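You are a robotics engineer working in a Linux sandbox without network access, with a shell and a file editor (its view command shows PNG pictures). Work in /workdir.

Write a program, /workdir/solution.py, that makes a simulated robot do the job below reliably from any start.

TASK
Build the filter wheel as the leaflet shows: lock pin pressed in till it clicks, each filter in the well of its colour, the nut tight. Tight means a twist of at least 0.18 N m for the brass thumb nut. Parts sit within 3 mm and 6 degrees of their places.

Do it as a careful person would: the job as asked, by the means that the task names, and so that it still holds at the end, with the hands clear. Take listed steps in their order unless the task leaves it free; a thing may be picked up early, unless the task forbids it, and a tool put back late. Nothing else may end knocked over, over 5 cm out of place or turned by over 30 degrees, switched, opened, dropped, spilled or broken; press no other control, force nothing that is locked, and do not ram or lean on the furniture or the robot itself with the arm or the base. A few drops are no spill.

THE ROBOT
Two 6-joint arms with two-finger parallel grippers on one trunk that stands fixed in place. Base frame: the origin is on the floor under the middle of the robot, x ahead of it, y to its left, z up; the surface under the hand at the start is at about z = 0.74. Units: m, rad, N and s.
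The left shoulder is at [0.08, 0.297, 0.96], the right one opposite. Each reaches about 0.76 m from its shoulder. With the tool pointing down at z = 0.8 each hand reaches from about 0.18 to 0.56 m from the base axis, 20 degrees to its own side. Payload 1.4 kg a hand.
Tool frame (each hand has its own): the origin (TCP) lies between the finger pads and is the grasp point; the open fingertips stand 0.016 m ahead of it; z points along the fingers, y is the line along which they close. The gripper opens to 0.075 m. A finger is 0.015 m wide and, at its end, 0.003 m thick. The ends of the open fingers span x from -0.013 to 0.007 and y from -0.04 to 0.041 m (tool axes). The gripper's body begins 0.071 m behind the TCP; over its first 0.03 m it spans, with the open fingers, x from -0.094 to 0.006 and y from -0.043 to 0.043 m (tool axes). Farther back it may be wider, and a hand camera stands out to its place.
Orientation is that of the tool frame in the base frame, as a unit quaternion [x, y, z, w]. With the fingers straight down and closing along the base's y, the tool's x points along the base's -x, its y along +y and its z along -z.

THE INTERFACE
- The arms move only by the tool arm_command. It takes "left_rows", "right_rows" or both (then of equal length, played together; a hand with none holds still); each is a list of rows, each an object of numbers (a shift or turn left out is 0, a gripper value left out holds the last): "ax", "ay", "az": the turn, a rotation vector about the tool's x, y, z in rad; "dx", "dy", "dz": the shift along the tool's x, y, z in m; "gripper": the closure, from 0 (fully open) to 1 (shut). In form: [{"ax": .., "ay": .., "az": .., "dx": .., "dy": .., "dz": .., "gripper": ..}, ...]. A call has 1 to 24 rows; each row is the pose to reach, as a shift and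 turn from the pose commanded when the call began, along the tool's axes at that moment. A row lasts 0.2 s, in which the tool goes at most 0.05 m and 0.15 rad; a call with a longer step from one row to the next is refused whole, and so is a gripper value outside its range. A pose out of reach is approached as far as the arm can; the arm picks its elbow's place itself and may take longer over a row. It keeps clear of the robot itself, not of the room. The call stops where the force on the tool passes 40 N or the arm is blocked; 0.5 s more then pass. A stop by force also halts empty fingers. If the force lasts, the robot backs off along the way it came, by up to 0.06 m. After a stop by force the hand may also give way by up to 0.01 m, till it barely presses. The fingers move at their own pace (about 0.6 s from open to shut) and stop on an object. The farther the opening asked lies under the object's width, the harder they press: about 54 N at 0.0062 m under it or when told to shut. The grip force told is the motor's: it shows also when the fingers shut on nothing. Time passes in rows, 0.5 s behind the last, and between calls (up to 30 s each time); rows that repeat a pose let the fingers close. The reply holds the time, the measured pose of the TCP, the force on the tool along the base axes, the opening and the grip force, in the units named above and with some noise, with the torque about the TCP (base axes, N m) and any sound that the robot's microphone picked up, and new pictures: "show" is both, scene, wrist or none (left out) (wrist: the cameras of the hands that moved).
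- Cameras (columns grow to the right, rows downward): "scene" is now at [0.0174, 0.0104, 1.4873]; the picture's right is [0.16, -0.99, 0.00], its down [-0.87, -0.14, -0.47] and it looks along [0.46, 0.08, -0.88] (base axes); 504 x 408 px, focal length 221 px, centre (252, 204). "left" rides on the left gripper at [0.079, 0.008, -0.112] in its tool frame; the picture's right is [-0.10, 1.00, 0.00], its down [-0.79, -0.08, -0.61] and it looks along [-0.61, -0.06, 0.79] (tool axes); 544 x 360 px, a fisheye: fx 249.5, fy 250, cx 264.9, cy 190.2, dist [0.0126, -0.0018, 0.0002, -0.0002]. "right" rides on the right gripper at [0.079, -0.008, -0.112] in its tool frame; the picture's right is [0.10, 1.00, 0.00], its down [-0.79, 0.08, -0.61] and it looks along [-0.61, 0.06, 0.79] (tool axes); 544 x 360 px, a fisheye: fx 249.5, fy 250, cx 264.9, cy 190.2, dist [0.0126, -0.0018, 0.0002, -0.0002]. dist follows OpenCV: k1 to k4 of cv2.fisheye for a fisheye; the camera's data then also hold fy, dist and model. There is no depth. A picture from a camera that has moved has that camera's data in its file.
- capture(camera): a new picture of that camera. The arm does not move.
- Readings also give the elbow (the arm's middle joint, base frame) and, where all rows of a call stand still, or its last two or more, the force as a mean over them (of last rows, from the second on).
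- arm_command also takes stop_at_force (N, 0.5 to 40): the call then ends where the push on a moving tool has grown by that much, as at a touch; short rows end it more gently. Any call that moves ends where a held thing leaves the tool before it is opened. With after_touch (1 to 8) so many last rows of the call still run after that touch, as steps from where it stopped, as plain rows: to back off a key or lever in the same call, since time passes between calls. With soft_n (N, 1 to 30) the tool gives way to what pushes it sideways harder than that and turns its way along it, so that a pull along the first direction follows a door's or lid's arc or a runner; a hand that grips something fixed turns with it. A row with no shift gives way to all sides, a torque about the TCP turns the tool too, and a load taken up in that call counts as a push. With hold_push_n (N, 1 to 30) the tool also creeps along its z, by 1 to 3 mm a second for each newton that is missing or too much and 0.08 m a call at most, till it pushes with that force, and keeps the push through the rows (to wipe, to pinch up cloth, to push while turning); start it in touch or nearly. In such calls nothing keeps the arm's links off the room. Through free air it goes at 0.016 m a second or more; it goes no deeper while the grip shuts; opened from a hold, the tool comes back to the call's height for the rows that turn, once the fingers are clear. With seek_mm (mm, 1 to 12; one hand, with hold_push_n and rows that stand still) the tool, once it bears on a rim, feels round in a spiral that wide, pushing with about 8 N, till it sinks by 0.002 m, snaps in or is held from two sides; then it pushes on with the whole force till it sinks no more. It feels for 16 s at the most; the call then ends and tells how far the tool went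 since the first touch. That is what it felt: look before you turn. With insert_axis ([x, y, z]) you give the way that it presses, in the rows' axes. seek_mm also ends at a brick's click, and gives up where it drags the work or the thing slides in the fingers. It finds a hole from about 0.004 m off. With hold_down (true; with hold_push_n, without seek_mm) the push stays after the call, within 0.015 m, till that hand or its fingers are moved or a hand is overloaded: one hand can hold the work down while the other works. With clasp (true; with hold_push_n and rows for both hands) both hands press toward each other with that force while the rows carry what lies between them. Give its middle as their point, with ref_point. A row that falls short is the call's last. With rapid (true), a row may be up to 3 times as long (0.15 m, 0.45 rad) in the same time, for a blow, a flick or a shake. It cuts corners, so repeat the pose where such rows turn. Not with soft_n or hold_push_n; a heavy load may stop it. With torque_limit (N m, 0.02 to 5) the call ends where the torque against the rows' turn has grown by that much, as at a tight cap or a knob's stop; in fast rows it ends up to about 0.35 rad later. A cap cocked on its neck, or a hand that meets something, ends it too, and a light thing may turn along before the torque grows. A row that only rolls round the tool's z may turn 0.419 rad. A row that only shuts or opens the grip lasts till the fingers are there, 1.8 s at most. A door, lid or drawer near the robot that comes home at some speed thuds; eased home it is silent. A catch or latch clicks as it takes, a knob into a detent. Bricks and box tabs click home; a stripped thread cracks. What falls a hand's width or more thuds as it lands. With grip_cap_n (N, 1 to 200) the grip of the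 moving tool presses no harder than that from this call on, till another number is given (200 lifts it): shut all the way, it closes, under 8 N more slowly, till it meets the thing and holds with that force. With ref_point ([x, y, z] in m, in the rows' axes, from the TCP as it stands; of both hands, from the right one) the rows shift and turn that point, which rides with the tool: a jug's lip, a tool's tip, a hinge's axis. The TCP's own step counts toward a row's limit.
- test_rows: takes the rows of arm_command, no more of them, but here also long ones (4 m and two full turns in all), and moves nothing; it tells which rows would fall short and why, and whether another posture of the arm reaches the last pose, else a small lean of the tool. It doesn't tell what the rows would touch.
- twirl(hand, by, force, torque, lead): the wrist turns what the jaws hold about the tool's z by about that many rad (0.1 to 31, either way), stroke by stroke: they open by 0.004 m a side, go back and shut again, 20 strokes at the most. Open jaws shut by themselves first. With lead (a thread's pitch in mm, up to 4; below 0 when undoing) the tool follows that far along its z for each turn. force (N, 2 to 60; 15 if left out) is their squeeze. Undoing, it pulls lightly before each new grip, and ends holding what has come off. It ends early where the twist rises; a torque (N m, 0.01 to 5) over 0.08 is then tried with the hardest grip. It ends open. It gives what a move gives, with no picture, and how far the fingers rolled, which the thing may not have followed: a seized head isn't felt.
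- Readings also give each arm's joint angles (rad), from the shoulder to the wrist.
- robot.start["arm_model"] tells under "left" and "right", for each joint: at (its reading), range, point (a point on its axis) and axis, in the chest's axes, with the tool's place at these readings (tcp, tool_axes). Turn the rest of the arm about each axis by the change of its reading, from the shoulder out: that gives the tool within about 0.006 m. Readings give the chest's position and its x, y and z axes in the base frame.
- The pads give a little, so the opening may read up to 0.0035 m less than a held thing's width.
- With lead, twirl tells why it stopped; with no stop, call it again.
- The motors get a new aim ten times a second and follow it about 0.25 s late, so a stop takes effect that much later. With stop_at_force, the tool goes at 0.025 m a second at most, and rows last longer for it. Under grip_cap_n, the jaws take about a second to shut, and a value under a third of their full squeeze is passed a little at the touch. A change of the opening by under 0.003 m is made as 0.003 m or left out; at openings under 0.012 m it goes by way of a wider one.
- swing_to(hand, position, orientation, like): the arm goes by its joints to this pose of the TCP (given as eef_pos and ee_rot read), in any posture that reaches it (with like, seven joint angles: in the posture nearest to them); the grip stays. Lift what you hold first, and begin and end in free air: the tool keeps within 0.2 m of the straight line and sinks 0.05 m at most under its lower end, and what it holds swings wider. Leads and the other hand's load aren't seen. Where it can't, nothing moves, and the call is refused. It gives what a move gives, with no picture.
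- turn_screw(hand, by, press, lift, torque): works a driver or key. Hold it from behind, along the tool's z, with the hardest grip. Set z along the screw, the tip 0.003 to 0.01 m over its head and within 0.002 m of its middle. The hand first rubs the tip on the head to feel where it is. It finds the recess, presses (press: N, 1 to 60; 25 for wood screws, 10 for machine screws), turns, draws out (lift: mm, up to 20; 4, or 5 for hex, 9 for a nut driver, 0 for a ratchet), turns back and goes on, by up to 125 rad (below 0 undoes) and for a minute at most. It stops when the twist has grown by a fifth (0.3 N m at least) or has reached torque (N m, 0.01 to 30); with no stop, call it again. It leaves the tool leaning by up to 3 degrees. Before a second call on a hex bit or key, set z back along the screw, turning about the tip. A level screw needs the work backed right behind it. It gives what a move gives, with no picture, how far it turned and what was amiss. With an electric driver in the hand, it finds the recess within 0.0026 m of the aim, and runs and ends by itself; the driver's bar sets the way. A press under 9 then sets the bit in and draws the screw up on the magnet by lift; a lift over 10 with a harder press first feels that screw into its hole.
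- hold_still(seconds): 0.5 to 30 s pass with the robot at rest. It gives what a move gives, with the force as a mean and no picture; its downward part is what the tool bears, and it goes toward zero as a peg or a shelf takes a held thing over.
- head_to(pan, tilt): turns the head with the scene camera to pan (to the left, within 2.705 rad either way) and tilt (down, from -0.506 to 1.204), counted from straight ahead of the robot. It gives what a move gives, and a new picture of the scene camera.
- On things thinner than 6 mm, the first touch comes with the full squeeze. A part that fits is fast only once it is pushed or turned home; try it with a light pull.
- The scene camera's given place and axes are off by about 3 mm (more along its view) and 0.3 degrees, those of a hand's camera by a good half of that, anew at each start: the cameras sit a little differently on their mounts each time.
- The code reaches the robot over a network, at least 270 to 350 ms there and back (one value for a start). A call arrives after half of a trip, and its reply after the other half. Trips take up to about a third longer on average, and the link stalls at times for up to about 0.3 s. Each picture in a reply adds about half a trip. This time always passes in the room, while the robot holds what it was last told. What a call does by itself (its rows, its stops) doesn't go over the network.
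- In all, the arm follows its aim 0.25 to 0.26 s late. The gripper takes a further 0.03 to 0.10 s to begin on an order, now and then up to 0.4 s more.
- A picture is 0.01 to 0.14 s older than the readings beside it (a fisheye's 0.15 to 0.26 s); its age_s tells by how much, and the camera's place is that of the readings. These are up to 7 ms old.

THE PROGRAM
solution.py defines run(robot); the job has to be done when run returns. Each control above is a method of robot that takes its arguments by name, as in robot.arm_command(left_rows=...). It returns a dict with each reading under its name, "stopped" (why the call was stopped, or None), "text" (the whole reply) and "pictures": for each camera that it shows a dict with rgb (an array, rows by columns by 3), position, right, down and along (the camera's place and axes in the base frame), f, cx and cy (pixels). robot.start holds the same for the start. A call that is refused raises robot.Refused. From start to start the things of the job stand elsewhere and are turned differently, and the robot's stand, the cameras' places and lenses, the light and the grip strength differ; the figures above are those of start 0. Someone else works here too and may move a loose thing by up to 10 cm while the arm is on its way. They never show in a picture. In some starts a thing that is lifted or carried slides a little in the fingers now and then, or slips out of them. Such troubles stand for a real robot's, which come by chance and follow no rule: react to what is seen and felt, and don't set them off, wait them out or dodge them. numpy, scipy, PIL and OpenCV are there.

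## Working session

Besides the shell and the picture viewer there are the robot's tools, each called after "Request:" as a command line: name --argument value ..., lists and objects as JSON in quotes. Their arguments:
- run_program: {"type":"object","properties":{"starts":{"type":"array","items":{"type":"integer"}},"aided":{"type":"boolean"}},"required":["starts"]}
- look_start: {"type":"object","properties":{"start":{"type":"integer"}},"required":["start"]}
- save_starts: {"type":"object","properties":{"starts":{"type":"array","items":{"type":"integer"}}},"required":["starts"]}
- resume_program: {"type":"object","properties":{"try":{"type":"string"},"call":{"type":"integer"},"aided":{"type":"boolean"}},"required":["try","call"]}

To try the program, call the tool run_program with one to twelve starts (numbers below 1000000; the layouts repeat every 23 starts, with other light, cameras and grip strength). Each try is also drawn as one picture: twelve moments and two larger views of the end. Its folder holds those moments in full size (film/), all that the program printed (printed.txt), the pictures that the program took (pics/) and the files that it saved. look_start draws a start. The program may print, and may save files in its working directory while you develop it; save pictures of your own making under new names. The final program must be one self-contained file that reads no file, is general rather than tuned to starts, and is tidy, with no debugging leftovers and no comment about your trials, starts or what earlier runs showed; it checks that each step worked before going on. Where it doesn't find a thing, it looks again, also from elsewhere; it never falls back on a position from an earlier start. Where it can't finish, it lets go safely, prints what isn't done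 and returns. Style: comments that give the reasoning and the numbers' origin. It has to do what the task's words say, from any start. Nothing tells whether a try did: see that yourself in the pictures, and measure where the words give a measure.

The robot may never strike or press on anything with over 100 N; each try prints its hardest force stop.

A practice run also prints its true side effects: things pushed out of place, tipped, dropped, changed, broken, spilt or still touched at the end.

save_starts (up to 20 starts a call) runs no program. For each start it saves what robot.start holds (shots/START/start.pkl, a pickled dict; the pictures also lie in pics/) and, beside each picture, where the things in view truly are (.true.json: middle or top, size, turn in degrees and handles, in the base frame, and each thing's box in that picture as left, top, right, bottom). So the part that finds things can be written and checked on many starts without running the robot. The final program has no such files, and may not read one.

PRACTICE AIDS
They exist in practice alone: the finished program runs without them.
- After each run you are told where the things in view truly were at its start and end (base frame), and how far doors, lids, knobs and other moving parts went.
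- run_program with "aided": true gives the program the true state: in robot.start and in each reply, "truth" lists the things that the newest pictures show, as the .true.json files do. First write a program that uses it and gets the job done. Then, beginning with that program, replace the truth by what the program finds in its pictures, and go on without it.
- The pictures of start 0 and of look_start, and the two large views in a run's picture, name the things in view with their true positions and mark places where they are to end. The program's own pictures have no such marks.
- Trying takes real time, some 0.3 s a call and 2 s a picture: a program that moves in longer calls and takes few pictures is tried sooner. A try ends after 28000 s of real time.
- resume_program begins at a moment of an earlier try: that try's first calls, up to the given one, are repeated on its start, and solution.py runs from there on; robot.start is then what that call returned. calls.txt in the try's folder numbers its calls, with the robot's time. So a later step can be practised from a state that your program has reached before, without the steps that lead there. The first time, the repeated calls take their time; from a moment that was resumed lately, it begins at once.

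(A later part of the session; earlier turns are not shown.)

```bash
cd /workdir && cat src/c_vision.py | head -520
```

```text
# ---------------------------------------------------------------- what is where
#
# One Kalman filter holds the errors of all poses: parts, cameras, and the arms' joints. The
# pictures then place the parts relative to the real fingers, whatever the motors read.

class Belief:
    def __init__(self):
        self.x, self.P = np.zeros(0), np.zeros((0, 0))

    def add(self, spread):
        slot = np.arange(len(spread)) + len(self.x)
        self.x, self.P = np.pad(self.x, (0, len(slot))), np.pad(self.P, (0, len(slot)))
        self.loosen(slot, spread)
        return slot

    def loosen(self, slot, spread):
        self.P[slot, slot] += np.square(spread)

    def fade(self, slot, keep, spread):
        """Keep only a share of what is known about these errors."""
        self.x[slot] *= keep
        self.P[slot] *= np.reshape(keep, (-1, 1))
        self.P[:, slot] *= keep
        self.loosen(slot, np.sqrt(1 - np.square(keep)) * spread)

    def solve(self, prior, H, miss, weight):
        """One Gauss-Newton step on the measurements and the prior; gives the new covariance."""
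        weighted = H.T * weight
        P = np.linalg.solve(np.eye(len(prior)) + self.P @ weighted @ H, self.P)
        self.x = prior + P @ (weighted @ (miss + H @ (self.x - prior)))
        return (P + P.T) / 2


def spreads(side, up, tilt, turn):
    """Standard deviations of a pose, from mm and degrees."""
    return np.array([side * MM, side * MM, up * MM, tilt * DEG, tilt * DEG, turn * DEG])


class Frame:
    """A pose relative to a parent frame (None: the base), with six errors in the belief."""

    def __init__(self, belief, parent, p, R, spread):
        self.belief, self.slot = belief, belief.add(np.zeros(6))
        self.put(parent, p, R, spread)

    def put(self, parent, p, R, spread):
        self.parent, self.p, self.R = parent, np.array(p, float), R
        self.belief.fade(self.slot, np.zeros(6), spread)

    def local(self):
        error = self.belief.x[self.slot]
        return self.p + error[:3], rot(error[3:]) @ self.R

    def pose(self):
        p, R = self.local()
        if self.parent is None:
            return p, R
        origin, axes = self.parent.pose()
        return origin + axes @ p, axes @ R

    def point(self, offset):
        p, R = self.pose()
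        return p + R @ offset

    def jacobian(self, at):
        """How each error shifts (rows 0-2) and turns (3-5) a point that rides on this frame."""
        if self.parent is None:
            J, axes = np.zeros((6, len(self.belief.x))), np.eye(3)
        else:
            J, axes = self.parent.jacobian(at), self.parent.pose()[1]
        J[:3, self.slot[:3]] = J[3:, self.slot[3:]] = axes
        J[:3, self.slot[3:]] = -skew(at - self.pose()[0]) @ axes
        return J

    def attach(self, parent, spread):
        """From now on ride on another frame, from the present pose and with what is known of it."""
        (p, R), (origin, axes) = self.pose(), parent.pose()
        change = np.eye(len(self.belief.x))
        change[self.slot] = np.kron(np.eye(2), axes.T) @ (self.jacobian(p) - parent.jacobian(p))
        self.belief.P = change @ self.belief.P @ change.T
        self.belief.x[self.slot] = 0
        self.parent, self.p, self.R = parent, axes.T @ (p - origin), axes.T @ R
        self.belief.loosen(self.slot, spread)


class Body(Frame):
    """A part: a frame with a shape."""

    def __init__(self, belief, name):
        super().__init__(belief, None, np.zeros(3), np.eye(3), np.zeros(6))
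        self.name, self.solids, self.known = name, SHAPES[name], False
        self.middle = self.solids[0].middle
        self.span = max(np.linalg.norm(s.middle - self.middle) + s.span for s in self.solids)
        self.loose = np.zeros(6)        # how it can get out of place where it is now


class Hand:
    """The true pose of a tool. The arm's mount is off a little, and each joint is off from its
    reading by a constant, by a sag that goes with its load, and by a rest that changes as the
    arm moves (play, mostly)."""

    OFFSET = np.array([12, 18, 18, 45, 30, 50]) * 1e-3      # the 2 to 6 degrees sit in the wrist
    SAG = np.array([0, 0.4, 1.8, 8, 1, 0]) * 1e-3           # rad per N m of Chain.loads
    REST = np.array([2.5, 1.5, 2.5, 2.5, 1.5, 1.5]) * 1e-3
    name = 'hand'

    def __init__(self, belief, start, side):
        self.belief, self.side, self.chain = belief, side, Chain(start, side)
        self.slot = belief.add(np.r_[self.OFFSET, 0.5 * self.SAG + 5e-4, self.REST])
        self.mount = Frame(belief, None, self.chain.shoulder, np.eye(3),
                           np.array([10 * MM, 4 * MM, 4 * MM, 0.005, 0.015, 0]))
        # At the start the tool's pose is known from the arm's model, to more digits than it reads.
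        self.q, self.push, picture = self.chain.home, np.zeros(6), start['pictures'][side]
        self.lens_at = self.chain.tool.T @ (picture['position'] - self.chain.tcp)
        self.lens_axes = self.chain.tool.T @ camera_axes(picture)
        self.camera = Frame(belief, self, self.lens_at, self.lens_axes, spreads(1.6, 1.8, 0.15, 0.15))
        self.middle, self.span = np.array([-0.02, 0, -0.03]), 0.2
        self.read(start)

    def read(self, reply, aim=None):
        # Angles and quaternion come rounded to about 0.1 degrees; a picture's axes are finer.
        picture = (reply.get('pictures') or {}).get(self.side)
        angles = np.array(reply[self.side + '_joint angles'])[Chain.JOINTS]
        R = camera_axes(picture) @ self.lens_axes.T if picture else self.chain.forward(angles)[1]
        q = self.chain.inverse(np.array(reply[self.side + '_eef_pos']), R, bend=0)[0]
        keep = np.full(6, np.exp(-np.linalg.norm(q - self.q) / 1.0))
        keep[0] *= np.exp(-abs(q[0] - self.q[0]) / 0.01)    # the base joint has play both ways
        # What a joint lags behind its aim, beyond its friction, is a push, and that bends the arm too.
        lag = np.zeros(6) if aim is None else aim - q
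        push = Chain.STIFF * (lag - np.clip(lag, -abs(Chain.STICK), abs(Chain.STICK)))
        self.belief.fade(self.slot[12:], keep * np.exp(-np.linalg.norm(push - self.push) / 5), self.REST)
        self.q, self.push, self.torque = q, push, self.chain.loads(q) - push
        self.opening = reply[self.side + '_opening']
        self.solids = hand_shape(self.opening)

    def error(self, torque):
        offset, sag, rest = self.belief.x[self.slot].reshape(3, 6)
        return offset + (self.SAG + sag) * torque + rest

    def pose_at(self, q, torque=None):
        p, R = self.chain.forward(q + self.error(self.chain.loads(q) if torque is None else torque))[:2]
        origin, axes = self.mount.pose()
        return origin + axes @ (p - self.chain.shoulder), axes @ R

    def pose(self):
        return self.pose_at(self.q, self.torque)

    def joints_for(self, p, R):
        """The joint readings at which the tool truly has this pose, and their margin."""
        origin, axes = self.mount.pose()
        q, margin = self.chain.inverse(self.chain.shoulder + (p - origin) @ axes, axes.T @ R)
        q = q - self.error(self.chain.loads(q))
        return q, min(margin, np.min(q - self.chain.low), np.min(self.chain.high - q))

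    def jacobian(self, at):
        joints = self.chain.forward(self.q + self.error(self.torque))[2]
        joints[:3] -= skew(at - self.pose()[0]) @ joints[3:]
        J = self.mount.jacobian(at)
        J[:, self.slot] = np.hstack([joints, joints * self.torque, joints])
        return J


def camera_axes(picture):
    axes = np.array([picture['right'], picture['down'], picture['along']], float).T
    return Rotation.from_matrix(axes).as_matrix()


def cast(scene, eye, rays):
    """Trace rays into a list of (body, place, axes): distance, colour, and index of the body."""
    depth, colour = np.full(len(rays), np.inf), np.ones((len(rays), 3))
    owner = np.full(len(rays), -1)
    for k, (body, p, R) in enumerate(scene):
        origin, local = (eye - p) @ R, rays @ R
        if not passing(origin, local, body).size:
            continue
        for solid in body.solids:
            some = passing(origin, local, solid)
            if some.size:
                reach, normals = solid.hit(origin, local[some])
                first = reach < depth[some]
                some = some[first]
                depth[some], owner[some] = reach[first], k
                colour[some] = np.outer(np.interp(normals[first] @ R[2], (-1, 0, 1), (0.1, 0.35, 1)), solid.colour)
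    return depth, colour, owner


def passing(origin, rays, thing):
    """Which rays pass through a thing's bounding sphere."""
    offset = thing.middle - origin
    square = offset @ offset - thing.span ** 2
    return np.flatnonzero(rays @ offset > (np.sqrt(square) if square > 0 else -np.inf))


def sample(image, pixels, how=cv2.INTER_LINEAR):
    return cv2.remap(image, pixels.astype(np.float32), None, how, borderMode=cv2.BORDER_REPLICATE)


def features(colour):
    """Log brightness and two log colour ratios: a shadow or a colour cast only shifts them."""
    mix = np.array([[1, 1, 1], [2.5, -2.5, 0], [1.25, 1.25, -2.5]]).T / 3
    floor = 0.05 + 0.08 * colour.max(-1, keepdims=True)
    return (np.log(colour + floor) @ mix).astype(np.float32)


def outlines(image):
    """The direction of each edge as a doubled angle, of a length that goes to 1 with its contrast.
    Metal may be brighter or darker than what is behind it; this is the same either way."""
    gx, gy = (cv2.Sobel(image, cv2.CV_32F, *order, scale=1 / 8) for order in ((1, 0), (0, 1)))
    xx, yy, xy = (cv2.GaussianBlur(np.sum(term, axis=2), (0, 0), 0.7) for term in (gx * gx, gy * gy, gx * gy))
    return np.dstack([xx - yy, 2 * xy]) / (xx + yy + 0.04 ** 2)[..., None]


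class View:
    """A picture, and the frame of the camera that took it."""

    def __init__(self, picture, camera):
        self.camera, self.lens = camera, Lens(picture)
        # Blur mixes light, not its code, so edges are measured in linear light.
        light = (np.asarray(picture['rgb'], np.float32) / 255) ** 2.2
        self.size = np.array(light.shape[1::-1])
        # The table is the largest bright surface; its colour serves as white.
        flat = light[::4, ::4].reshape(-1, 3)
        ranked = flat[np.argsort(flat.sum(1))]
        white = np.median(ranked[int(0.7 * len(flat)):int(0.95 * len(flat))], axis=0)
        self.light = light / white
        self.features = features(self.light)

    def project(self, points):
        p, R = self.camera.pose()
        return self.lens.project((points - p) @ R)

    def rays(self, pixels):
        return self.lens.rays(pixels) @ self.camera.pose()[1].T

    def inside(self, pixels):
        ok = np.all((pixels > 3) & (pixels < self.size - 4), axis=-1)
        if self.lens.bend is not None:      # the fisheye's corners are black
            ok &= np.linalg.norm(pixels - self.lens.centre, axis=-1) < 258
        return ok

    def slopes(self, points):
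        """Pixels per metre at these points: one 2 x 3 matrix each."""
        moved = self.project(points[:, None] + np.vstack([np.zeros(3), 1e-5 * np.eye(3)]))
        return (moved[:, 1:] - moved[:, :1]).transpose(0, 2, 1) / 1e-5

    def sensitivity(self, body, points, slopes):
        """How the belief's errors move points of a body along directions of the picture."""
        origin = body.pose()[0]
        relative = body.jacobian(origin) - self.camera.jacobian(origin)
        return np.hstack([slopes, np.cross(points - origin, slopes)]) @ relative

    def template(self, scene, k, absent=False):
        """Render the scene's k-th body, and what rides on it, with a rim of its surroundings;
        or, if absent, the same patch without it.

        Gives the pixel grid, features, weights, and the share of the body that can be seen."""
        body, p, R = scene[k]
        eye = self.camera.pose()[0]
        ring = np.vstack([curve[0] for curve in Tube(DARK, body.span / MM, 0, 0).curves(body.span / 2)
                          if curve[4] == 'top'])
        middle = p + R @ body.middle
        toward = unit(middle - eye)
        across = unit(np.cross(toward, self.camera.pose()[1][:, 0]))
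        outline = self.project(middle + ring[:, :1] * across * 1.15 + ring[:, 1:2] * np.cross(toward, across) * 1.15)
        low, high = np.maximum(outline.min(0) - 3, -30), np.minimum(outline.max(0) + 3, self.size + 30)
        if np.any(high - low < 6) or toward @ self.camera.pose()[1][:, 2] < 0:
            return None
        step = max(1, int(np.ceil(max(high - low) / 64)))
        grid = np.stack(np.meshgrid(*[np.arange(int(a), b, step) for a, b in zip(low, high)]), -1)
        rays = self.rays(grid.reshape(-1, 2))
        _, colour, owner = cast(scene, eye, rays)
        owner = owner.reshape(grid.shape[:2])
        usable = self.inside(grid) & ~np.isnan(colour[:, 0]).reshape(owner.shape)
        riders = [i for i, thing in enumerate(scene) if i == k or getattr(thing[0], 'parent', None) is body]
        own = np.isin(owner, riders) & usable
        whole = np.sum(cast(scene[k:k + 1], eye, rays)[2] == 0)
        if own.sum() < 12:
            return None
        rim = 2 * int(np.clip(0.15 * np.sqrt(own.sum()), 2, 4)) + 1
        weight = cv2.dilate(own.astype(np.uint8), np.ones((rim, rim))) * usable
        hand = np.isin(owner, [i for i, thing in enumerate(scene) if thing[0].name == 'hand'])
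        weight *= 1 - cv2.dilate(hand.astype(np.uint8), np.ones((3, 3)))
        if absent:
            colour = cast([thing for i, thing in enumerate(scene) if i not in riders], eye, rays)[1]
        looks = features(cv2.GaussianBlur(np.nan_to_num(colour, nan=0.1).reshape(*owner.shape, 3), (0, 0), 0.7))
        return grid, looks, weight.astype(np.float32), own.sum() / whole

    def evidence(self, scene, k):
        """Other things may look like the k-th body: only what it explains beyond them counts."""
        drawn = [self.template(scene, k, absent) for absent in (False, True)]
        present, absent = (self.match(*d[:3], 2)[0].max() if d else 0 for d in drawn)
        return present - max(absent, 0) ** 2

    def match(self, grid, looks, weight, reach):
        """Agreement (-1 to 1) of a template with the picture, for each shift up to reach px."""
        step = grid[0, 1, 0] - grid[0, 0, 0]
        count = int(np.ceil(reach / step))
        spans = [grid[0, 0, i] + step * np.arange(-count, grid.shape[1 - i] + count) for i in (0, 1)]
        patch = sample(cv2.GaussianBlur(self.features, (0, 0), 0.4 * step) if step > 1 else self.features,
                       np.stack(np.meshgrid(*spans), -1))
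        weight = weight / (weight.sum() + 1e-6)

        def mean(image, kernel=weight):
            return cv2.matchTemplate(image, kernel, cv2.TM_CCORR)

        def likeness(seen, drawn, level=0.0):
            power = mean(np.sum(seen ** 2, axis=2)) - level + np.sum(weight * np.sum(drawn ** 2, axis=2))
            return 2 * mean(seen, drawn * weight[..., None]) / (power + 1e-3)

        shades = likeness(patch, looks - np.tensordot(weight, looks, 2), sum(mean(plane) ** 2 for plane in cv2.split(patch)))
        lines = outlines(looks)
        agreement = (shades + 2 * likeness(outlines(patch), lines * np.linalg.norm(lines, axis=2, keepdims=True))) / 3
        shifts = step * np.arange(-count, count + 1)
        return agreement, np.stack(np.meshgrid(shifts, shifts), -1)

    def edges(self, scene, k):
        """Points on the visible edges of the scene's k-th body, in its own axes, with their
        tangents and the step in colour to be expected across them."""
        body, p, R = scene[k]
        eye = self.camera.pose()[0]
        origin = (eye - p) @ R
        pixel = max(np.linalg.norm(body.middle - origin), 0.12) / self.lens.f[0]
        found = []
        for j, solid in enumerate(body.solids):
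            for points, tangents, outward, rounding, name in solid.curves(4 * pixel):
                sight = unit(points - origin)
                side = unit(np.cross(sight, tangents))
                if outward is None:     # a wall's outline: where the line of sight grazes it
                    back = rounding / np.linalg.norm(np.cross(points - origin, tangents), axis=1)[:, None]
                    side = side * np.sqrt(np.maximum(1 - back ** 2, 0)) - back * np.cross(tangents, side)
                else:                   # a rounded edge: its outline if it has one, else its middle
                    facing = np.sum(side * outward, axis=1, keepdims=True)
                    side = np.where(np.abs(facing) > 0.7, side * np.sign(facing), outward)
                slack = np.full((len(points), 1), 0 if outward is None else rounding)
                found.append(np.hstack([points + rounding * side, tangents, slack]))
                self.tags += [(body.name, j, name)] * len(points)
        points, tangents, slack = np.split(np.vstack(found), [3, 6], axis=1)
        world = p + points @ R.T
        pixels, normals, _ = self.across(world, tangents @ R.T)
        aside = normals * (1.2 + 0.5 * slack / pixel)
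        depth, colour, _ = cast(scene, eye, self.rays(np.vstack([pixels, pixels - aside, pixels + aside])))
        _, before, after = np.split(colour, 3)
        contrast = np.linalg.norm(np.sqrt(after) - np.sqrt(before), axis=1)
        keep = depth[:len(points)] > np.linalg.norm(world - eye, axis=1) - 1.5 * MM - 1.5 * slack[:, 0]
        keep &= self.inside(pixels) & (contrast > 0.2)
        self.tags = [t for t, ok in zip(self.tags, keep) if ok]
        return points[keep], tangents[keep], unit(after - before)[keep]

    def across(self, points, tangents):
        """Pixels of edge points, the edge's normals there, and pixels per metre along those."""
        slopes = self.slopes(points)
        normals = unit(np.einsum('nij,nj->ni', slopes, tangents))[:, ::-1] * [-1, 1]
        return self.project(points), normals, np.einsum('ni,nij->nj', normals, slopes)

    def measure(self, body, points, tangents, steps, reach):
        """Find the edges within reach px: sensitivities, misses in px, and trust (0 to 1)."""
        p, R = body.pose()
        world = p + points @ R.T
        pixels, normals, slopes = self.across(world, tangents @ R.T)
        offsets = np.arange(-reach - 1, reach + 1.01, 0.25)
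        track = pixels[:, None] + offsets[:, None] * normals[:, None]
        along = (normals[:, ::-1] * [-1, 1])[:, None]
        profile = sum(sample(self.light, track + k * along, cv2.INTER_CUBIC) for k in (-1, 0, 1)) / 3
        rise = np.einsum('nsc,nc->ns', profile[:, 4:] - profile[:, :-4], steps)
        before, peak, after = rise[:, :-2], rise[:, 1:-1], rise[:, 2:]
        offsets = offsets[3:-3]
        score = np.where((peak >= before) & (peak > after), peak, 0) * np.exp(-(offsets / reach) ** 2)
        best = np.arange(len(points)), score.argmax(1)
        a, b, c = before[best], peak[best], after[best]
        miss = offsets[best[1]] + 0.125 * np.clip((a - c) / (a - 2 * b + c - 1e-9), -1, 1)
        if body.span < 0.06:    # blur would pass for a change of size, so its distance is left alone
            sight = unit(p + R @ body.middle - self.camera.pose()[0])
            slopes = slopes - np.outer(slopes @ sight, sight)
        # Grain grows about as the root of the brightness.
        strength = np.maximum(b, 0) * (score[best] > 0) / np.sqrt(np.abs(profile).mean((1, 2)) + 0.02)
        return self.sensitivity(body, world, slopes), miss, np.clip(strength / 0.25 - 0.2, 0, 1)


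Find = namedtuple('Find', 'score place yaw tilt')


class World:
    """The parts, the hands and the cameras, as far as the pictures have shown them."""

    def __init__(self, start):
        self.belief = Belief()
        self.table = Frame(self.belief, None, TABLE * EZ, np.eye(3), spreads(0, 2, 0, 0))
        self.head = Frame(self.belief, None, np.zeros(3), np.eye(3), np.zeros(6))
        self.hands = {side: Hand(self.belief, start, side) for side in ('left', 'right')}
        self.parts = {name: Body(self.belief, name) for name in SHAPES}
        self.offers = {}

    def head_view(self, picture):
        self.head.put(None, picture['position'], camera_axes(picture), spreads(3, 4, 0.3, 0.3))
        return View(picture, self.head)

    def scene(self, view=None):
        things = [part for part in self.parts.values() if part.known]
        if view is not None and view.camera.parent is not None:
            things.append(view.camera.parent)
        return [(thing, *thing.pose()) for thing in things]

    @staticmethod
    def resting(name, place, yaw, tilt):
        """A part's pose over the table, when it rests on a level surface at this place."""
        R = rot(yaw * EZ) @ rot(-tilt * EY)
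        return (place + underside(name, tilt) * EZ - R @ waist(name) if tilt else place), R

    def lay(self, part, place, yaw, tilt=0.0):
        """Take it that a part rests there. On top of other things it may well be askew."""
        part.loose = spreads(10, 0.1, 0.1, 10) if place[2] == 0 else spreads(6, 5, 12, 12)
        part.put(self.table, *self.resting(part.name, place, yaw, tilt), part.loose)
        part.known = True

    def grasp(self, part, hand):
        """Shut jaws have centred the part and squared its axis; it may yet pivot or slide in them."""
        part.attach(hand, np.array([0.4 * MM, 2 * MM, 0.4 * MM, 2 * DEG, 1 * DEG, 2 * DEG]))
        part.loose = np.array([3 * MM, 0.3 * MM, 3 * MM, 1 * DEG, 8 * DEG, 1 * DEG])
        p, R = part.local()
        lever, H = R @ waist(part.name), np.zeros((2, len(self.belief.x)))
        H[:, part.slot] = np.r_[EY, np.cross(lever, EY)], np.r_[0 * EY, np.cross(R[:, 2], EY)]
        miss = -np.array([p[1] + lever[1], R[1, 2]])
        self.belief.P = self.belief.solve(self.belief.x.copy(), H, miss, np.array([0.2 * MM, 0.5 * DEG]) ** -2)

    def candidates(self, view, part, low, high, tilt=0.0, level=0.0):
        """Search a rectangle for a part resting at a level over the table: a list of Finds."""
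        eye, top = view.camera.pose()[0], self.table.pose()[0]
        p, R = self.resting(part.name, level * EZ, 0, tilt)
        height = top[2] + (level if part.name == 'leaflet' else (p + R @ part.middle)[2])
        turns = part.name in ('lamp', 'turret') or np.sin(tilt) > 0.5
        yaws = (np.arange(-18, 19, 3) if part.name == 'leaflet' else np.arange(0, 360, 10 if turns else 360)) * DEG
        around = [thing for thing in self.scene(view) if thing[0] is not part and thing[0] not in self.riders(part)]

        def staged(place, yaw, others=()):
            p, R = self.resting(part.name, np.r_[place[:2], level], yaw, tilt)
            riders = [(body, p + top + R @ body.local()[0], R @ body.local()[1]) for body in self.riders(part)]
            return [(part, p + top, R), *riders, *(around if level else others)]

        def peaks(place, drawn, reach, count):
            agreement, shifts = view.match(*drawn[:3], reach)
            tops = (agreement == cv2.dilate(agreement, np.ones((5, 5)))) & (agreement > 0.25)
            order = np.argsort(-agreement[tops])[:count]
            rays = view.rays(view.project(np.array([*place[:2], height])) + shifts[tops][order])
            return zip(agreement[tops][order], eye + rays * (height - eye[2]) / rays[:, 2:])

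        # A part looks much the same over a tile that is a quarter of its distance wide.
        tile = 0.25 * np.linalg.norm(np.r_[(low + high) / 2, height] - eye)
        counts = np.ceil((high - low) / tile).astype(int)
        rough = []
        for index in np.ndindex(*counts):
            place = low + (np.array(index) + 0.5) * (high - low) / counts
            drawn = [d for d in (view.template(staged(place, yaw), 0) for yaw in yaws[::3]) if d is not None]
            drawn = [d for d in drawn if d[0].shape == drawn[0][0].shape]
            if drawn:
                blend = drawn[0][0], np.mean([d[1] for d in drawn], 0), np.max([d[2] for d in drawn], 0)
                scale = np.abs(view.slopes(np.array([[*place, height]]))[0, :, :2]).sum(1).max()
                rough += [(score, spot) for score, spot in peaks(place, blend, 0.55 * tile * scale, 3)
                          if np.all((spot[:2] > low) & (spot[:2] < high))]
        found, tried = [], []
        for _, spot in sorted(rough, key=lambda entry: -entry[0]):
            if len(tried) < (4 if part.span > 0.06 else 8) and all(
                    np.linalg.norm(spot - old) > min(part.span, 0.06) for old in tried):
                tried.append(spot)
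                drawn = [(view.template(staged(spot, yaw, around), 0), yaw) for yaw in yaws]
                fits = [Find(score, np.r_[place[:2], level], yaw, tilt) for d, yaw in drawn if d and d[3] > 0.4
                        for score, place in peaks(spot, d, 0.12 * np.ptp(d[0][0, :, 0]) + 2, 1)]
                if fits:
                    best = max(fits, key=lambda fit: fit.score)
                    found.append(best._replace(score=view.evidence(staged(best.place, best.yaw, around), 0)))
        # It has to lie clear of the other things, and on top of something.
        return sorted((find for find in found
                       if self.room(np.r_[find.place[:2], height][None], part, *self.riders(part))[0] > 2 * MM
                       and (not level or self.room((find.place + top)[None], part)[0] < 8 * MM)),
                      key=lambda find: -find.score)

    def riders(self, part):
        return [body for body in self.parts.values() if body.parent is part and body.known]

    def search(self, view, part, centre, reach):
        """Look for a part around a point, also fallen over or lying on the lamp; best Find first."""
        tilts = dict(lamp=[0], turret=[0], keeper=[0], holder=[0], pin=[90], collar=[0, 90], diffuser=[0, 90],
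                     washer=[0, 90]).get(part.name, [0, 90, 180])
        lamp, places = self.parts['lamp'], [(0.0, centre[:2] - reach, centre[:2] + reach)]
        if lamp.known and part is not lamp:
            low = np.maximum(centre[:2] - reach, lamp.pose()[0][:2] - 0.11)
            high = np.minimum(centre[:2] + reach, lamp.pose()[0][:2] + 0.11)
            levels = [38 * MM] + [level for name, level in (('turret', 59 * MM), ('keeper', 74 * MM))
                                  if self.parts[name].parent is lamp]
            places += [(level, low, high) for level in levels if np.all(high > low)]
        return sorted((find for (level, low, high), tilt in itertools.product(places, tilts)
                       for find in self.candidates(view, part, low, high, tilt * DEG, level)),
                      key=lambda find: -find.score)

    def shows(self, view, part):
        """How strongly (up to 1) a picture shows the part where it is believed to be."""
        scene = self.scene(view)
        return view.evidence(scene, [thing[0] for thing in scene].index(part))

    def identify(self, view, part):
        """Which loose part this is: cells differ in colour, the washer from the diffuser by its bore."""
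        names = [name for name in next((group for group in TWINS if part.name in group), [part.name])
                 if name == part.name or self.parts[name].parent is not self.parts['lamp']]
        scene = self.scene(view)
        drawn = view.template(scene, [thing[0] for thing in scene].index(part))
        if drawn and part.name in TINTS:
            chroma = np.linalg.norm(drawn[1][..., 1:], axis=2) * drawn[2]
            hue = np.median(sample(view.features, drawn[0])[chroma > 0.8 * chroma.max(), 1:], axis=0)
            return max(names, key=lambda name: unit(features(np.array(TINTS[name]))[1:]) @ hue)
        if drawn and 'washer' in names and len(names) > 1 and abs(part.pose()[1][2, 2]) > 0.9:
            face = crown(part) + np.stack(np.meshgrid(np.arange(-12, 13), np.arange(-12, 13), 0), -1)[:, :, 0] * MM
            shade = cv2.GaussianBlur(sample(view.features, view.project(face))[..., 0], (0, 0), 1)
            self.depth = cv2.morphologyEx(shade, cv2.MORPH_BLACKHAT, np.ones((11, 11)))[7:-7, 7:-7].max()
            return 'washer' if self.depth > 0.4 else 'diffuser'
        return part.name

    def exchange(self, part, twin):
        """Two parts have been taken for each other."""
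        for field in ('slot', 'parent', 'p', 'R', 'known', 'loose'):
            mine, theirs = getattr(part, field), getattr(twin, field)
```

```bash
cd /workdir && sed -n 520,700p src/c_vision.py; cat src/d_arm.py
```

```text
            mine, theirs = getattr(part, field), getattr(twin, field)
            setattr(part, field, theirs)
            setattr(twin, field, mine)

    def face_pin(self, view):
        """The pin's head looks alike both ways round; turn it to where the shaft's streaks show."""
        pin = self.parts['pin']
        middle, axis = pin.point(waist('pin')), pin.pose()[1][:, 2]
        across = unit(np.cross(axis, middle - view.camera.pose()[0]))
        along, aside = np.meshgrid(np.linspace(13, 21, 9) * MM, np.linspace(-5, 5, 21) * MM)

        def streaks(way):
            pixels = view.project(middle + along[..., None] * way + aside[..., None] * across)
            steps = np.diff(np.median(sample(view.features, pixels)[..., 0], axis=1))
            return np.abs(steps).sum() - abs(steps.sum())       # a plain edge counts for nothing

        self.streaks = streaks(axis), streaks(-axis)
        if streaks(axis) > streaks(-axis):
            p, R = pin.local()
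            pin.put(pin.parent, p + 2 * R @ waist('pin'), R @ rot(np.pi * EX), spreads(1, 1, 1, 3))

    def find_table_edge(self, view):
        """The table's front edge is the step from dark to bright that runs along the base's y."""
        x, y = np.meshgrid(np.arange(0.12, 0.5, 0.002), np.arange(-0.25, 0.45, 0.01))
        ground = sample(view.light, view.project(np.dstack([x, y, np.full_like(x, TABLE)])))
        profile = np.median(np.minimum(ground.mean(2), 1.0), axis=0)
        edge = x[0, 2 + np.argmax(profile[4:] - profile[:-4])]
        self.lay(self.parts['floor'], np.array([edge + 5 * MM, 0, 0]), 0)

    def survey(self, view):
        """Find the parts not yet known anywhere within the arms' reach."""
        if not self.parts['floor'].known:
            self.find_table_edge(view)
        low, high = np.array([self.parts['floor'].p[0] - 0.01, -0.5]), np.array([0.85, 0.75])
        for name in ('lamp', 'turret', 'leaflet'):
            part = self.parts[name]
            found = [] if part.known else self.candidates(view, part, low, high)
            self.offers[name] = found
            if found and found[0].score > (0.25 if name == 'leaflet' else 0.45):
                self.lay(part, *found[0][1:])
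        # The small parts resemble each other, so the spots are shared out among them as a whole.
        wanted = [part for part in self.parts.values() if not part.known and part.span < 0.06]
        spots, offers = [], {}
        for i, part in enumerate(wanted):
            self.offers[part.name] = self.candidates(view, part, low, high, 90 * DEG * (part.name == 'pin'))
            for find in self.offers[part.name]:
                if find.score > 0.45:
                    near = [j for j, spot in enumerate(spots) if np.linalg.norm(spot - find.place) < 16 * MM]
                    spots += [] if near else [find.place]
                    offers.setdefault((i, near[0] if near else len(spots) - 1), find)
        worth = np.zeros((len(wanted), len(spots)))
        for pair, find in offers.items():
            worth[pair] = find.score ** 3
        for pair in zip(*linear_sum_assignment(-worth)):
            if pair in offers:
                self.lay(wanted[pair[0]], *offers[pair][1:])
        self.observe(view)
        for part in wanted:
            if part.known and part.name in TINTS:
                self.exchange(part, self.parts[self.identify(view, part)])

    def room(self, points, *apart):
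        """How far each point is from the nearest known thing, those named left out."""
        room = np.full(len(points), np.inf)
        centre = points.mean(0)
        extent = np.linalg.norm(points - centre, axis=1).max()
        for body, p, R in self.scene():
            near = np.linalg.norm(p + R @ body.middle - centre) < body.span + extent + 0.05
            if near and body not in apart and body.name != 'floor':
                local = (points - p) @ R
                room = np.minimum(room, np.min([solid.gap(local) for solid in body.solids], axis=0))
        return room

    def clearance(self, p, R, spheres, *apart):
        """Least distance of spheres on a tool with this pose from the robot, the table and the things."""
        points = p + spheres[:, :3] @ R.T
        room = [self.room(points, *apart), TRUNK.gap(points), points[:, 2] - self.table.pose()[0][2]]
        return np.min(room - spheres[:, 3])

    def observe(self, view):
        """Bring the belief into line with a picture.

        Gives each part's agreement with it, for the parts that should be in plain view."""
        belief, scene = self.belief, self.scene(view)
        agreements, spotted = {}, {}
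        for k, (body, p, R) in enumerate(scene):
            drawn = None if body.name in ('hand', 'floor', 'leaflet') else view.template(scene, k)
            if drawn is None or drawn[3] < 0.3:
                continue
            centre = (p + R @ body.middle)[None]
            H = view.sensitivity(body, np.repeat(centre, 2, 0), view.slopes(centre)[0])
            free = H[:, body.slot] * body.loose
            sigma = np.sqrt(np.linalg.eigvalsh(H @ belief.P @ H.T)[-1])
            agreement, shifts = view.match(*drawn[:3], min(3 * sigma + 0.5 * np.linalg.norm(free) + 4, 70))
            best = np.unravel_index(agreement.argmax(), agreement.shape)
            agreements[body.name] = agreement[best]
            held = body.parent is view.camera.parent
            if agreement[best] > (0.65 if held else 0.5):
                step = shifts[0, 1, 0] - shifts[0, 0, 0]
                spotted[body] = H, shifts[best], 0.6 * step + 0.1 * np.linalg.norm(shifts[best]) + 0.3
        self.sort_out(spotted)
        prior = belief.x.copy()
        if spotted:
            H, miss, sigma = (np.concatenate([entry[i] * np.ones((2, 1) if i == 0 else 2)
                                              for entry in spotted.values()]) for i in range(3))
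            belief.solve(prior, H, miss, sigma ** -2.0)
        hand = view.camera.parent
        bodies = list(spotted) + [body for body, _, _ in scene if hand in (body, getattr(body, 'parent', 0))]
        P = belief.P
        for reaches in ((6, 4.5), (3.5, 2.5), (2, 1.5)):
            scene, rims, self.tags = self.scene(view), {}, {}
            for k, (body, _, _) in enumerate(scene):
                if body in bodies:
                    view.tags = []
                    outline = view.edges(scene, k)
                    if len(outline[0]) >= 6:
                        rims[body], self.tags[body] = outline, view.tags
            for reach in reaches if rims else ():
                rows, self.last = [], {}
                for body, outline in rims.items():
                    H, miss, trust = view.measure(body, *outline, reach)
                    self.last[body] = outline, miss, trust
                    # The errors along one outline hang together: it counts as 12 to 30 points.
                    share = min(1, (30 if body.span > 0.06 else 12) / len(miss))
                    rows.append((H, miss, share * trust / (0.3 ** 2 + (0.9 * miss / reach) ** 2)))
                P = belief.solve(prior, *map(np.concatenate, zip(*rows)))
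        belief.P = P
        return agreements

    def sort_out(self, spotted):
        """A part found where the others don't allow it has been moved: free its place."""
        freed = []
        while spotted:
            bodies = list(spotted)
            H = np.vstack([spotted[body][0] for body in bodies])
            miss = np.concatenate([spotted[body][1] for body in bodies])
            noise = np.repeat([spotted[body][2] ** 2 for body in bodies], 2)
            inverse = np.linalg.inv(H @ self.belief.P @ H.T + np.diag(noise))
            pull = (inverse @ miss).reshape(-1, 2)
            odd = [v @ np.linalg.solve(inverse[2 * i:2 * i + 2, 2 * i:2 * i + 2], v) for i, v in enumerate(pull)]
            if max(odd) < 11:       # chi-square with two degrees of freedom, 99.6 %
                return
            body = bodies[int(np.argmax(odd))]
            if body in freed:
                del spotted[body]
            else:
                freed.append(body)
                self.belief.loosen(body.slot, body.loose)



# ---------------------------------------------------------------- moving an arm

def hull(opening):
    """Spheres (x, y, z, radius) that trace the outside of a hand, in the tool's axes."""
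    half, spheres = opening / 2 / MM, []
    for z in (16.8, 13.8, 8, 1, -6, -14, -23, -33, -45, -57):
        thick = max(5.7 - 0.176 * z, 3.1 - 0.412 * z)
        back = 6 if z > 14 else 0.895 * z - 19.3
        for x in np.linspace(back, 6.6, 2 + int((6.6 - back) / 9)):
            spheres += [(x, s * y, z, 0) for s in (-1, 1) for y in (half, half + thick)]
    # The rack that drives the fingers; the body; the camera on its bracket; the wrist.
    spheres += itertools.product((-94, -75), np.linspace(-43, 43, 7), (-54, -68), [0])
    spheres += itertools.product(np.linspace(-82, -6, 5), np.linspace(-33, 33, 4), (-83, -103), [14])
    spheres += [(x, y, z, r) for x, z, r in ((82, -114, 24), (50, -125, 22), (20, -125, 22)) for y in (-8, 8)]
    spheres += [(-44, 0, z, 55) for z in (-150, -190, -230)]
    return np.array(spheres) * MM


class Arm:
    """Drives one hand. The poses that it is given are true ones, as the belief has them."""

    def __init__(self, robot, world, side):
        self.robot, self.world, self.side = robot, world, side
        self.hand = world.hands[side]
        self.chain = self.hand.chain
        self.aim = self.hand.q.copy()       # the commanded pose, as joint angles
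        self.held, self.parked, self.adrift, self.blocked = None, False, False, []
        self.reply, self.told, self.view, self.seen = None, '', None, {}

    def take(self, reply):
        self.reply, self.told = reply, self.told + reply['text']
        self.hand.read(reply, None if reply['stopped'] else self.aim)
        self.adrift |= bool(reply['stopped']) or 'out of reach' in reply['text']
        if reply['stopped']:
            self.aim = self.hand.q.copy()
        if self.held:
            if self.hand.opening < GRIPS[self.held.name].width - 6 * MM:
                raise Lost(self.let_go())
            self.world.belief.loosen(self.held.slot, 0.1 * self.held.loose)
        picture = (reply.get('pictures') or {}).get(self.side)
        if picture:
            self.view = View(picture, self.hand.camera)
            self.seen = self.world.observe(self.view)

    def let_go(self):
        """The part in the hand stays behind, about where it is now."""
        part, self.held = self.held, None
        part.loose = spreads(4, 4, 8, 4)
        part.attach(self.world.table, 0.4 * part.loose)
        return part

    def send(self, path, opening=None, look=False, **options):
        """Play a list of joint vectors, one a row. Tells whether they were played to the end."""
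        # A fisheye picture is up to 0.26 s old and the arm 0.26 s late: two rows let it settle.
        path, self.parked, self.told = list(path) + [path[-1]] * 2 * look, False, ''
        for first in range(0, len(path), 24):
            p, R = self.chain.forward(self.aim)[:2]
            rows = []
            for q in path[first:first + 24]:
                place, axes = self.chain.forward(q)[:2]
                step = np.r_[(place - p) @ R, rotvec(R.T @ axes)]
                rows.append(dict(zip(('dx', 'dy', 'dz', 'ax', 'ay', 'az'), step.tolist())))
            if opening is not None:
                rows[0]['gripper'] = float(np.clip(1 - opening / 0.075, 0, 1))
            show = {'show': 'wrist'} if look and first + 24 >= len(path) else {}
            reply = self.robot.arm_command(**{self.side + '_rows': rows}, **show, **options)
            self.aim = q
            self.take(reply)
            if reply['stopped']:
                if 'torque_limit' in options:
                    return False
                raise Trouble(reply['stopped'])
        return True

    def stay(self, opening=None, look=False):
        """Stand still; four rows give the fingers the time to move."""
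        self.send([self.aim] * (1 if opening is None else 4), opening, look)

    def anchor(self):
        """In free air: after a stop the commanded pose is only roughly known, so name it outright."""
        aim = np.clip(self.hand.q, self.chain.low + 0.01, self.chain.high - 0.01)
        p, R = self.chain.forward(aim)[:2]
        reply = self.robot.swing_to(hand=self.side, position=p.tolist(), like=np.insert(aim, 2, 0).tolist(),
                                    orientation=Rotation.from_matrix(R).as_quat().tolist())
        self.aim, self.adrift = aim, False
        self.take(reply)

    def lag(self):
        return np.linalg.norm(self.chain.forward(self.aim)[0] - self.chain.forward(self.hand.q)[0])

    def pushing(self, q, force):
        """The aim that makes the soft joints push with this force on something that holds them at q."""
        return q + force @ self.chain.forward(q)[2][:3] / Chain.STIFF

    def joints(self, p, R):
        """The aim for a pose, with the weight of a held part made up for."""
        q = self.hand.joints_for(p, R)[0]
        q = self.pushing(q, GRIPS[self.held.name].weight * EZ) if self.held else q
        return np.clip(q, self.chain.low + 0.01, self.chain.high - 0.01)

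    def paced(self, corners, stride):
        """Rows from the aim through these joint vectors, none longer than stride. They start and
        end slowly: after an abrupt stop the soft arm overshoots by a quarter of its last step."""
        corners = np.array([self.aim, *corners])
        poses = [self.chain.forward(q)[:2] for q in corners]
        # A row may turn three times as many rad as it may go metres.
        costs = [max(np.linalg.norm(b[0] - a[0]), np.linalg.norm(rotvec(a[1].T @ b[1])) / 3) + 1e-9
                 for a, b in zip(poses, poses[1:])]
        way, count = np.r_[0, np.cumsum(costs)], 4 + int(sum(costs) / stride) + int(min(sum(costs) / 0.03, 4))
        steps = np.minimum.reduce([np.arange(count) + 0.5, np.arange(count)[::-1] + 0.5, np.full(count, 4)])
        marks = way[-1] * np.cumsum(steps) / steps.sum()
        return list(np.array([np.interp(marks, way, column) for column in corners.T]).T)

    def straight(self, start, end):
        (p, R), turn = start, rotvec(end[1] @ start[1].T)
        count = 1 + int(max(np.linalg.norm(end[0] - p) / 0.02, np.linalg.norm(turn) / 0.08))
        return [self.joints(p + (end[0] - p) * k, rot(turn * k) @ R) for k in np.linspace(0, 1, count + 1)[1:]]

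    def line(self, p, R, stride=0.025):
        return self.paced(self.straight(self.hand.pose(), (p, R)), stride)

    def easing(self, p, R):
        """Rows that end right at a pose: a shake that dies away leaves no joint stuck short of it."""
        rows = self.line(p, R)
        rows += [rows[-1]] * 9
        return rows[:-13] + [q + 2 * Chain.STICK * (-1) ** k * (1 - k / 12) for k, q in enumerate(rows[-13:])]

    def rise(self, height, **options):
        p, R = self.hand.pose()
        self.send(self.line(p + height * EZ, R), **options)

    def bulk(self, opening):
        """Spheres around the hand and what it holds."""
        spheres = hull(opening)
        if self.held:
            p, R = self.held.local()
            rims = np.array([solid.at + polar(solid.radius, angle, z) for solid in self.held.solids
                             for z in (solid.low, solid.high) for angle in np.arange(0, 360, 30) * DEG])
            spheres = np.vstack([spheres, np.c_[p + rims @ R.T, np.zeros(len(rims))]])
        return spheres

    def travel(self, p, R, opening=None, look=False):
        """Rise, go round the shoulder, and come down. A part is carried no higher than it takes to
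        clear things, so that it would not fall far; an empty hand keeps more distance."""
        world, start = self.world, self.hand.pose()
        spheres = self.bulk(max(self.hand.opening, opening or 0))
        margin = (22 if self.held else 45) * MM
        floor = TABLE + (0.2 if not world.parts['lamp'].known else 0.03 if self.held else 0.08)
        first, last = self.joints(*start), self.joints(p, R)
        shares = np.linspace(0, 1, 2 + int(np.abs(last - first).max() / 0.04))
        places, turns = zip(*[self.hand.pose_at(first + k * (last - first)) for k in shares])
        places, apart = np.array(places), [self.held] if self.held else []
        for place, axes in zip(places, turns):
            place[2] = max(min(start[0][2], p[2]), floor - np.min(spheres[:, :3] @ axes[2] - spheres[:, 3]))
            while place[2] < TABLE + 0.3 and world.clearance(place, axes, spheres, *apart) < margin:
                place[2] += 5 * MM
        # Climb ahead of time, by 15 mm a step, and from and to the two ends.
        heights = np.r_[max(places[0, 2], start[0][2]), places[1:-1, 2], max(places[-1, 2], p[2])]
        steps = np.abs(np.arange(len(shares))[:, None] - np.arange(len(shares)))
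        places[:, 2] = np.max(heights - 15 * MM * np.maximum(steps - 1, 0), axis=1)
        if places[0, 2] > start[0][2] + 4 * MM:
            self.rise(places[0, 2] - start[0][2])
        if self.adrift:
            self.anchor()
        descend = places[-1, 2] > p[2] + 2 * MM
        self.send(self.paced([self.joints(*pose) for pose in zip(places[1:], turns[1:])], 0.035),
                  opening, look and not descend)
        if descend:
            self.send(self.line(p, R), look=look)
        if self.lag() > 25 * MM:        # friction accounts for up to 12 mm
            self.adrift = True
            raise Trouble('the hand falls short of its goal')

    def park(self):
        """Swing out to the arm's own side, out of the head camera's view of the table."""
        if not self.parked:
            away = 50 * DEG * np.sign(self.chain.shoulder[1])
            self.travel(self.chain.shoulder * [1, 1, 0] + polar(0.27, away, 1.0), attitude(away, 0))
            self.parked = True

    def vantage(self, point, distance, aside):
        """A pose from which the camera has a point in the middle of its picture, or None."""
        yaw = heading(point - self.chain.shoulder) + aside
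        for lean, back in itertools.product(np.arange(-10, 41, 10) * DEG, (1, 1.25, 1.5)):
            R = attitude(yaw, lean)
            p = point - R @ (self.hand.lens_at + back * distance * self.hand.lens_axes[:, 2])
            if self.hand.joints_for(p, R)[1] > 0.1 and self.world.clearance(p, R, hull(0.075)) > 0.03:
                return p, R
        return None
```

```bash
cd /workdir && cat src/e_plan.py
```

```text
# ---------------------------------------------------------------- choosing a grip
#
# Every part is round, and the jaws close across its axis. So a part keeps its slant to the
# fingers while it is carried: to tilt it, the hand leans differently at the two ends of the way.

PLAY = 5 * MM       # between each open finger and the part
TIPS = np.array([[6.6, 0, 16.8], [-6.9, 0, 13.8]]) * MM     # the corners of a finger's end
# Over the bare table the gripper's rack allows about -38 degrees, and the camera 50.
LEANS = np.array([-46, -43, -40, -37, -34, -30, -25, -12, 0, 10, 20, 30, 40, 44, 47, 50, 53, 56, 60]) * DEG
YAWS = np.arange(-180, 180, 10) * DEG

# A way for a part to rest: the middle of its gripped length, its tilt for a hand with one of these
# yaws, how far below that middle the fingers may go, and how hard it may have to be pushed there.
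Rest = namedtuple('Rest', 'middle tilt yaws depth push', defaults=[0])
Leg = namedtuple('Leg', 'merit arm hold start start_yaw end end_yaw')


def rests(name, middle, axis):
    """The ways to describe a part with this axis: a tilted one can be taken from either end."""
    tilt = np.arccos(np.clip(axis[2], -1, 1))
    if np.sin(tilt) < 0.2:
        ways = [(np.pi * (axis[2] < 0), YAWS)]
    else:
        ways = [(tilt, [heading(-axis)]), (-tilt, [heading(axis)])]
    depth = underside(name, ways[0][0]) - (max(GRIPS[name].clear, 1.5 * MM) if tilt < 1 else 1.5 * MM)
    return [Rest(middle, tilt, yaws, depth) for tilt, yaws in ways]


def hold_for(name, slant, *ends):
    """The part's middle and axis in the tool's axes, where the pads overlap it most."""
    R, grip = attitude(0, slant), GRIPS[name]
    ahead, up = np.meshgrid(np.arange(-25, 25, 0.5), np.arange(-25, 25, 0.5))
    places = np.c_[ahead.ravel(), 0 * up.ravel(), up.ravel()] * MM
    for end in ends:
        vertical = rot(end.tilt * EY) @ EZ
        places = places[places @ vertical + np.min(TIPS @ R.T @ vertical) > -end.depth - 1e-6]
    touch = np.outer(np.linspace(-0.5, 0.5, 9), (grip.high - grip.low) * EZ)
    x, _, z = np.moveaxis((touch - places[:, None]) @ R / MM, 2, 0)
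    inside = np.minimum.reduce([6.6 - x, 15 + 0.217 * x - 0.976 * z, 14.4 + 0.745 * x - 0.667 * z, (z + 20) / 2])
    return -places[np.argmax(np.tanh(inside / 4).sum(1))] @ R, EZ @ R


def tool_pose(hold, middle, axis, yaw):
    """The pose in which a tool with this yaw has its part at this middle, with this axis."""
    def triad(first, across):
        normal = unit(np.cross(first, across))
        return np.array([first, normal, np.cross(first, normal)])

    R = triad(axis, polar(1, yaw + np.pi / 2)).T @ triad(hold[1], EY)
    return middle - R @ hold[0], R


class Planner:
    """Finds the next leg of a part's way to its seat."""

    GOOD = 1.2      # merit of a leg with some room and some reach to spare at both ends

    def __init__(self, arms, part):
        self.arms, self.part, self.world = arms, part, arms[0].world
        self.spheres, self.holds, self.stances = hull(GRIPS[part.name].width + 2 * PLAY), {}, {}

    def merit(self, arm, hold, rest, yaw):
        """How well an arm can stand at the part, push on it and rise from it; 0 if it cannot."""
        chain, spheres = arm.chain, self.spheres
        p, R = tool_pose(hold, rest.middle, axis_of(yaw, rest.tilt), yaw)
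        q, margin = arm.hand.joints_for(p, R)
        if margin < 0.02 or any(np.linalg.norm(p - place) < 8 * MM and np.linalg.norm(R - axes) < 0.1
                                for place, axes in arm.blocked):
            return 0
        margin = min(margin, arm.hand.joints_for(p + 0.04 * EZ, R)[1])
        room = self.world.clearance(p, R, spheres, self.part)
        if rest.push:
            aim = arm.pushing(q, -rest.push * EZ)
            place, axes = chain.forward(aim)[:2]
            margin = min(margin, *(aim - chain.low), *(chain.high - aim))
            room = min(room, *(TRUNK.gap(place + spheres[:, :3] @ axes.T) - spheres[:, 3] + 15 * MM))
        if margin < 0.02 or room <= 0:
            return 0
        off = abs(wrap(yaw - heading(rest.middle - chain.shoulder)))
        return max(0.6 * np.sqrt(min(margin / 0.4, 1)) + np.sqrt(min(room / (7 * MM), 1)) - 0.1 * off, 0.01)

    def stance(self, arm, hold, rest):
        """(merit, yaw) of the best way to stand at a rest, or None."""
        key = arm.side, *hold[0], *hold[1], *rest.middle, rest.tilt, *rest.yaws
        if key not in self.stances:
            self.stances[key] = max((self.merit(arm, hold, rest, yaw), yaw) for yaw in rest.yaws)
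        return self.stances[key] if self.stances[key][0] else None

    def leg(self, starts, ends, upright=0.5):
        """The best way to carry the part in one grip, or None. Each rad of lean costs so much merit."""
        options = []
        for arm, start, end, lean in itertools.product(self.arms, starts, ends, LEANS):
            last = wrap(lean - start.tilt + end.tilt)
            if LEANS[0] - 1e-6 < last < LEANS[-1] + 1e-6:
                key = lean, start.tilt, end.tilt, start.depth, end.depth
                if key not in self.holds:
                    self.holds[key] = hold_for(self.part.name, lean - start.tilt, start, end)
                hold = self.holds[key]
                here = self.stance(arm, hold, start)
                there = here and self.stance(arm, hold, end)
                if there:
                    merit = here[0] + there[0] - upright * (abs(lean) + abs(last))
                    options.append(Leg(merit, arm, hold, start, here[1], end, there[1]))
        return max(options, key=lambda leg: leg.merit, default=None)

    def sweep(self, rest):
        """For turning a seated part: arm, hold, and the widest range of yaw that a hand can cover."""
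        options = []
        for arm, lean in itertools.product(self.arms, np.arange(0, 41, 10) * DEG):
            hold = hold_for(self.part.name, lean, rest)
            yaws = heading(rest.middle - arm.chain.shoulder) + np.arange(-120, 121, 5) * DEG
            for good, run in itertools.groupby(yaws, lambda yaw: self.merit(arm, hold, rest, yaw) > 0.7):
                run = list(run)
                if good and len(run) > 4:
                    options.append((run[-1] - run[0] - 2 * lean, arm, hold, run[0], run[-1]))
        if not options:
            raise Trouble('no hand can turn the ' + self.part.name)
        return max(options, key=lambda option: option[0])[1:]

    def spots(self, near):
        """Free places on the table, those that both arms reach with ease first."""
        span = max(solid.radius for solid in self.part.solids)
        edge, top = self.world.parts['floor'].pose()[0][0], self.world.table.pose()[0][2]
        grid = np.array([(x, y, top + 5 * MM) for x in np.arange(edge + span + 0.03, 0.6, 0.02)
                         for y in np.arange(-0.3, 0.55, 0.02)])
        room = np.array([self.world.room(point[None], self.part)[0] for point in grid]) - span
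        cost = 0.3 * np.linalg.norm(grid - near, axis=1) + grid[:, 0] - 4 * np.minimum(room, 0.045)
        chosen = []
        for point in grid[room > 0.022][np.argsort(cost[room > 0.022])]:
            if all(np.linalg.norm(point - old) > 0.06 for old in chosen):
                chosen.append(point)
                yield point - 5 * MM * EZ

    def route(self, seat):
        """The first leg toward the seat: right there if it can be, else to a spot on the table
        where the other arm or another grip can take over."""
        name, axis = self.part.name, self.part.pose()[1][:, 2]
        starts = rests(name, self.part.point(waist(name)), axis)
        direct = self.leg(starts, [seat])
        if direct and direct.merit > self.GOOD:
            return direct
        axes = [] if name == 'pin' else [EZ] if axis[2] > -0.5 else [-EZ]
        if name == 'pin' or axis[2] < 0.5:
            axes += [polar(1, yaw) for yaw in YAWS[::2]]
        options = [(direct.merit + 0.3, direct)] if direct else []
        for spot in itertools.islice(self.spots((starts[0].middle + seat.middle) / 2), 12):
            for way in axes:
                stops = rests(name, spot + underside(name, np.arccos(way[2])) * EZ, way)
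                first = self.leg(starts, stops)
                second = first and self.leg(stops, [seat])
                if second:
                    options.append((min(first.merit, second.merit), first))
                elif first:     # no further from there yet, but nearer the robot or more upright
                    gain = way[2] - axis[2] + 4 * (starts[0].middle[0] - spot[0])
                    options += [(gain + 0.1 * first.merit - 10, first)] if gain > 0.3 else []
            if options and max(option[0] for option in options) > self.GOOD + 0.3:
                break
        return max(options, key=lambda option: option[0], default=(0, None))[1]

    def slide(self, seat):
        """For a part that no hand can grip where it lies: an arm, its tool's axes, and the shift
        by which a shut fingertip can draw the part to where it can be gripped; or None.

        Rolled so that the camera is at its side, a hand reaches 3 cm farther and clears more."""
        name, world, spheres = self.part.name, self.world, hull(0)
        middle, axis = self.part.point(waist(name)), self.part.pose()[1][:, 2]
        top, span = crown(self.part), max(solid.radius for solid in self.part.solids)

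        def room(arm, R, shift):
            p = top + shift - R @ lowest(spheres, R)
            if min(arm.hand.joints_for(p + up * EZ, R)[1] for up in (0, 0.04)) < 0.02:
                return -1
            return world.clearance(p, R, spheres, self.part)

        ways = []
        for arm, yaw, lean, roll in itertools.product(self.arms, (-20, 0, 20), range(15, 65, 5), range(-120, 121, 30)):
            R = attitude(heading(top - arm.chain.shoulder) + yaw * DEG, lean * DEG) @ rot(roll * DEG * EZ)
            ways.append((min(room(arm, R, 0), 12 * MM) - 1e-4 * lean, arm, R))
        ways = sorted((way for way in ways if way[0] > -3 * MM), key=lambda way: -way[0])[:25]
        for length, yaw in itertools.product((0.04, 0.07, 0.1, 0.14) if ways else (), YAWS[::2]):
            line = np.outer(np.linspace(0.2, 1, 5), polar(length, yaw))
            if line[-1, 0] < 0.5 * length and world.room(middle + line, self.part).min() > span + 4 * MM:
                stops = rests(name, middle + line[-1], axis)
                nearest = [next(self.spots(middle), middle)[:2], middle[2]]
                leg = self.leg(stops, [seat]) or self.leg(stops, rests(name, np.hstack(nearest), axis))
                for _, arm, R in ways if leg and leg.merit > self.GOOD else ():
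                    if min(room(arm, R, shift) for shift in line) > 2 * MM:
                        return arm, R, line[-1]
        return None


def crown(part):
    """The middle of a resting part's top."""
    tilt = np.arccos(np.clip(part.pose()[1][2, 2], -1, 1))
    return part.point(waist(part.name)) + underside(part.name, np.pi - tilt) * EZ


def lowest(spheres, R):
    """The lowest point of the fingers' ends, in the tool's axes."""
    ends = spheres[spheres[:, 2] > 13 * MM, :3]
    heights = ends @ R[2]
    return ends[heights < heights.min() + 0.5 * MM].mean(0)
```

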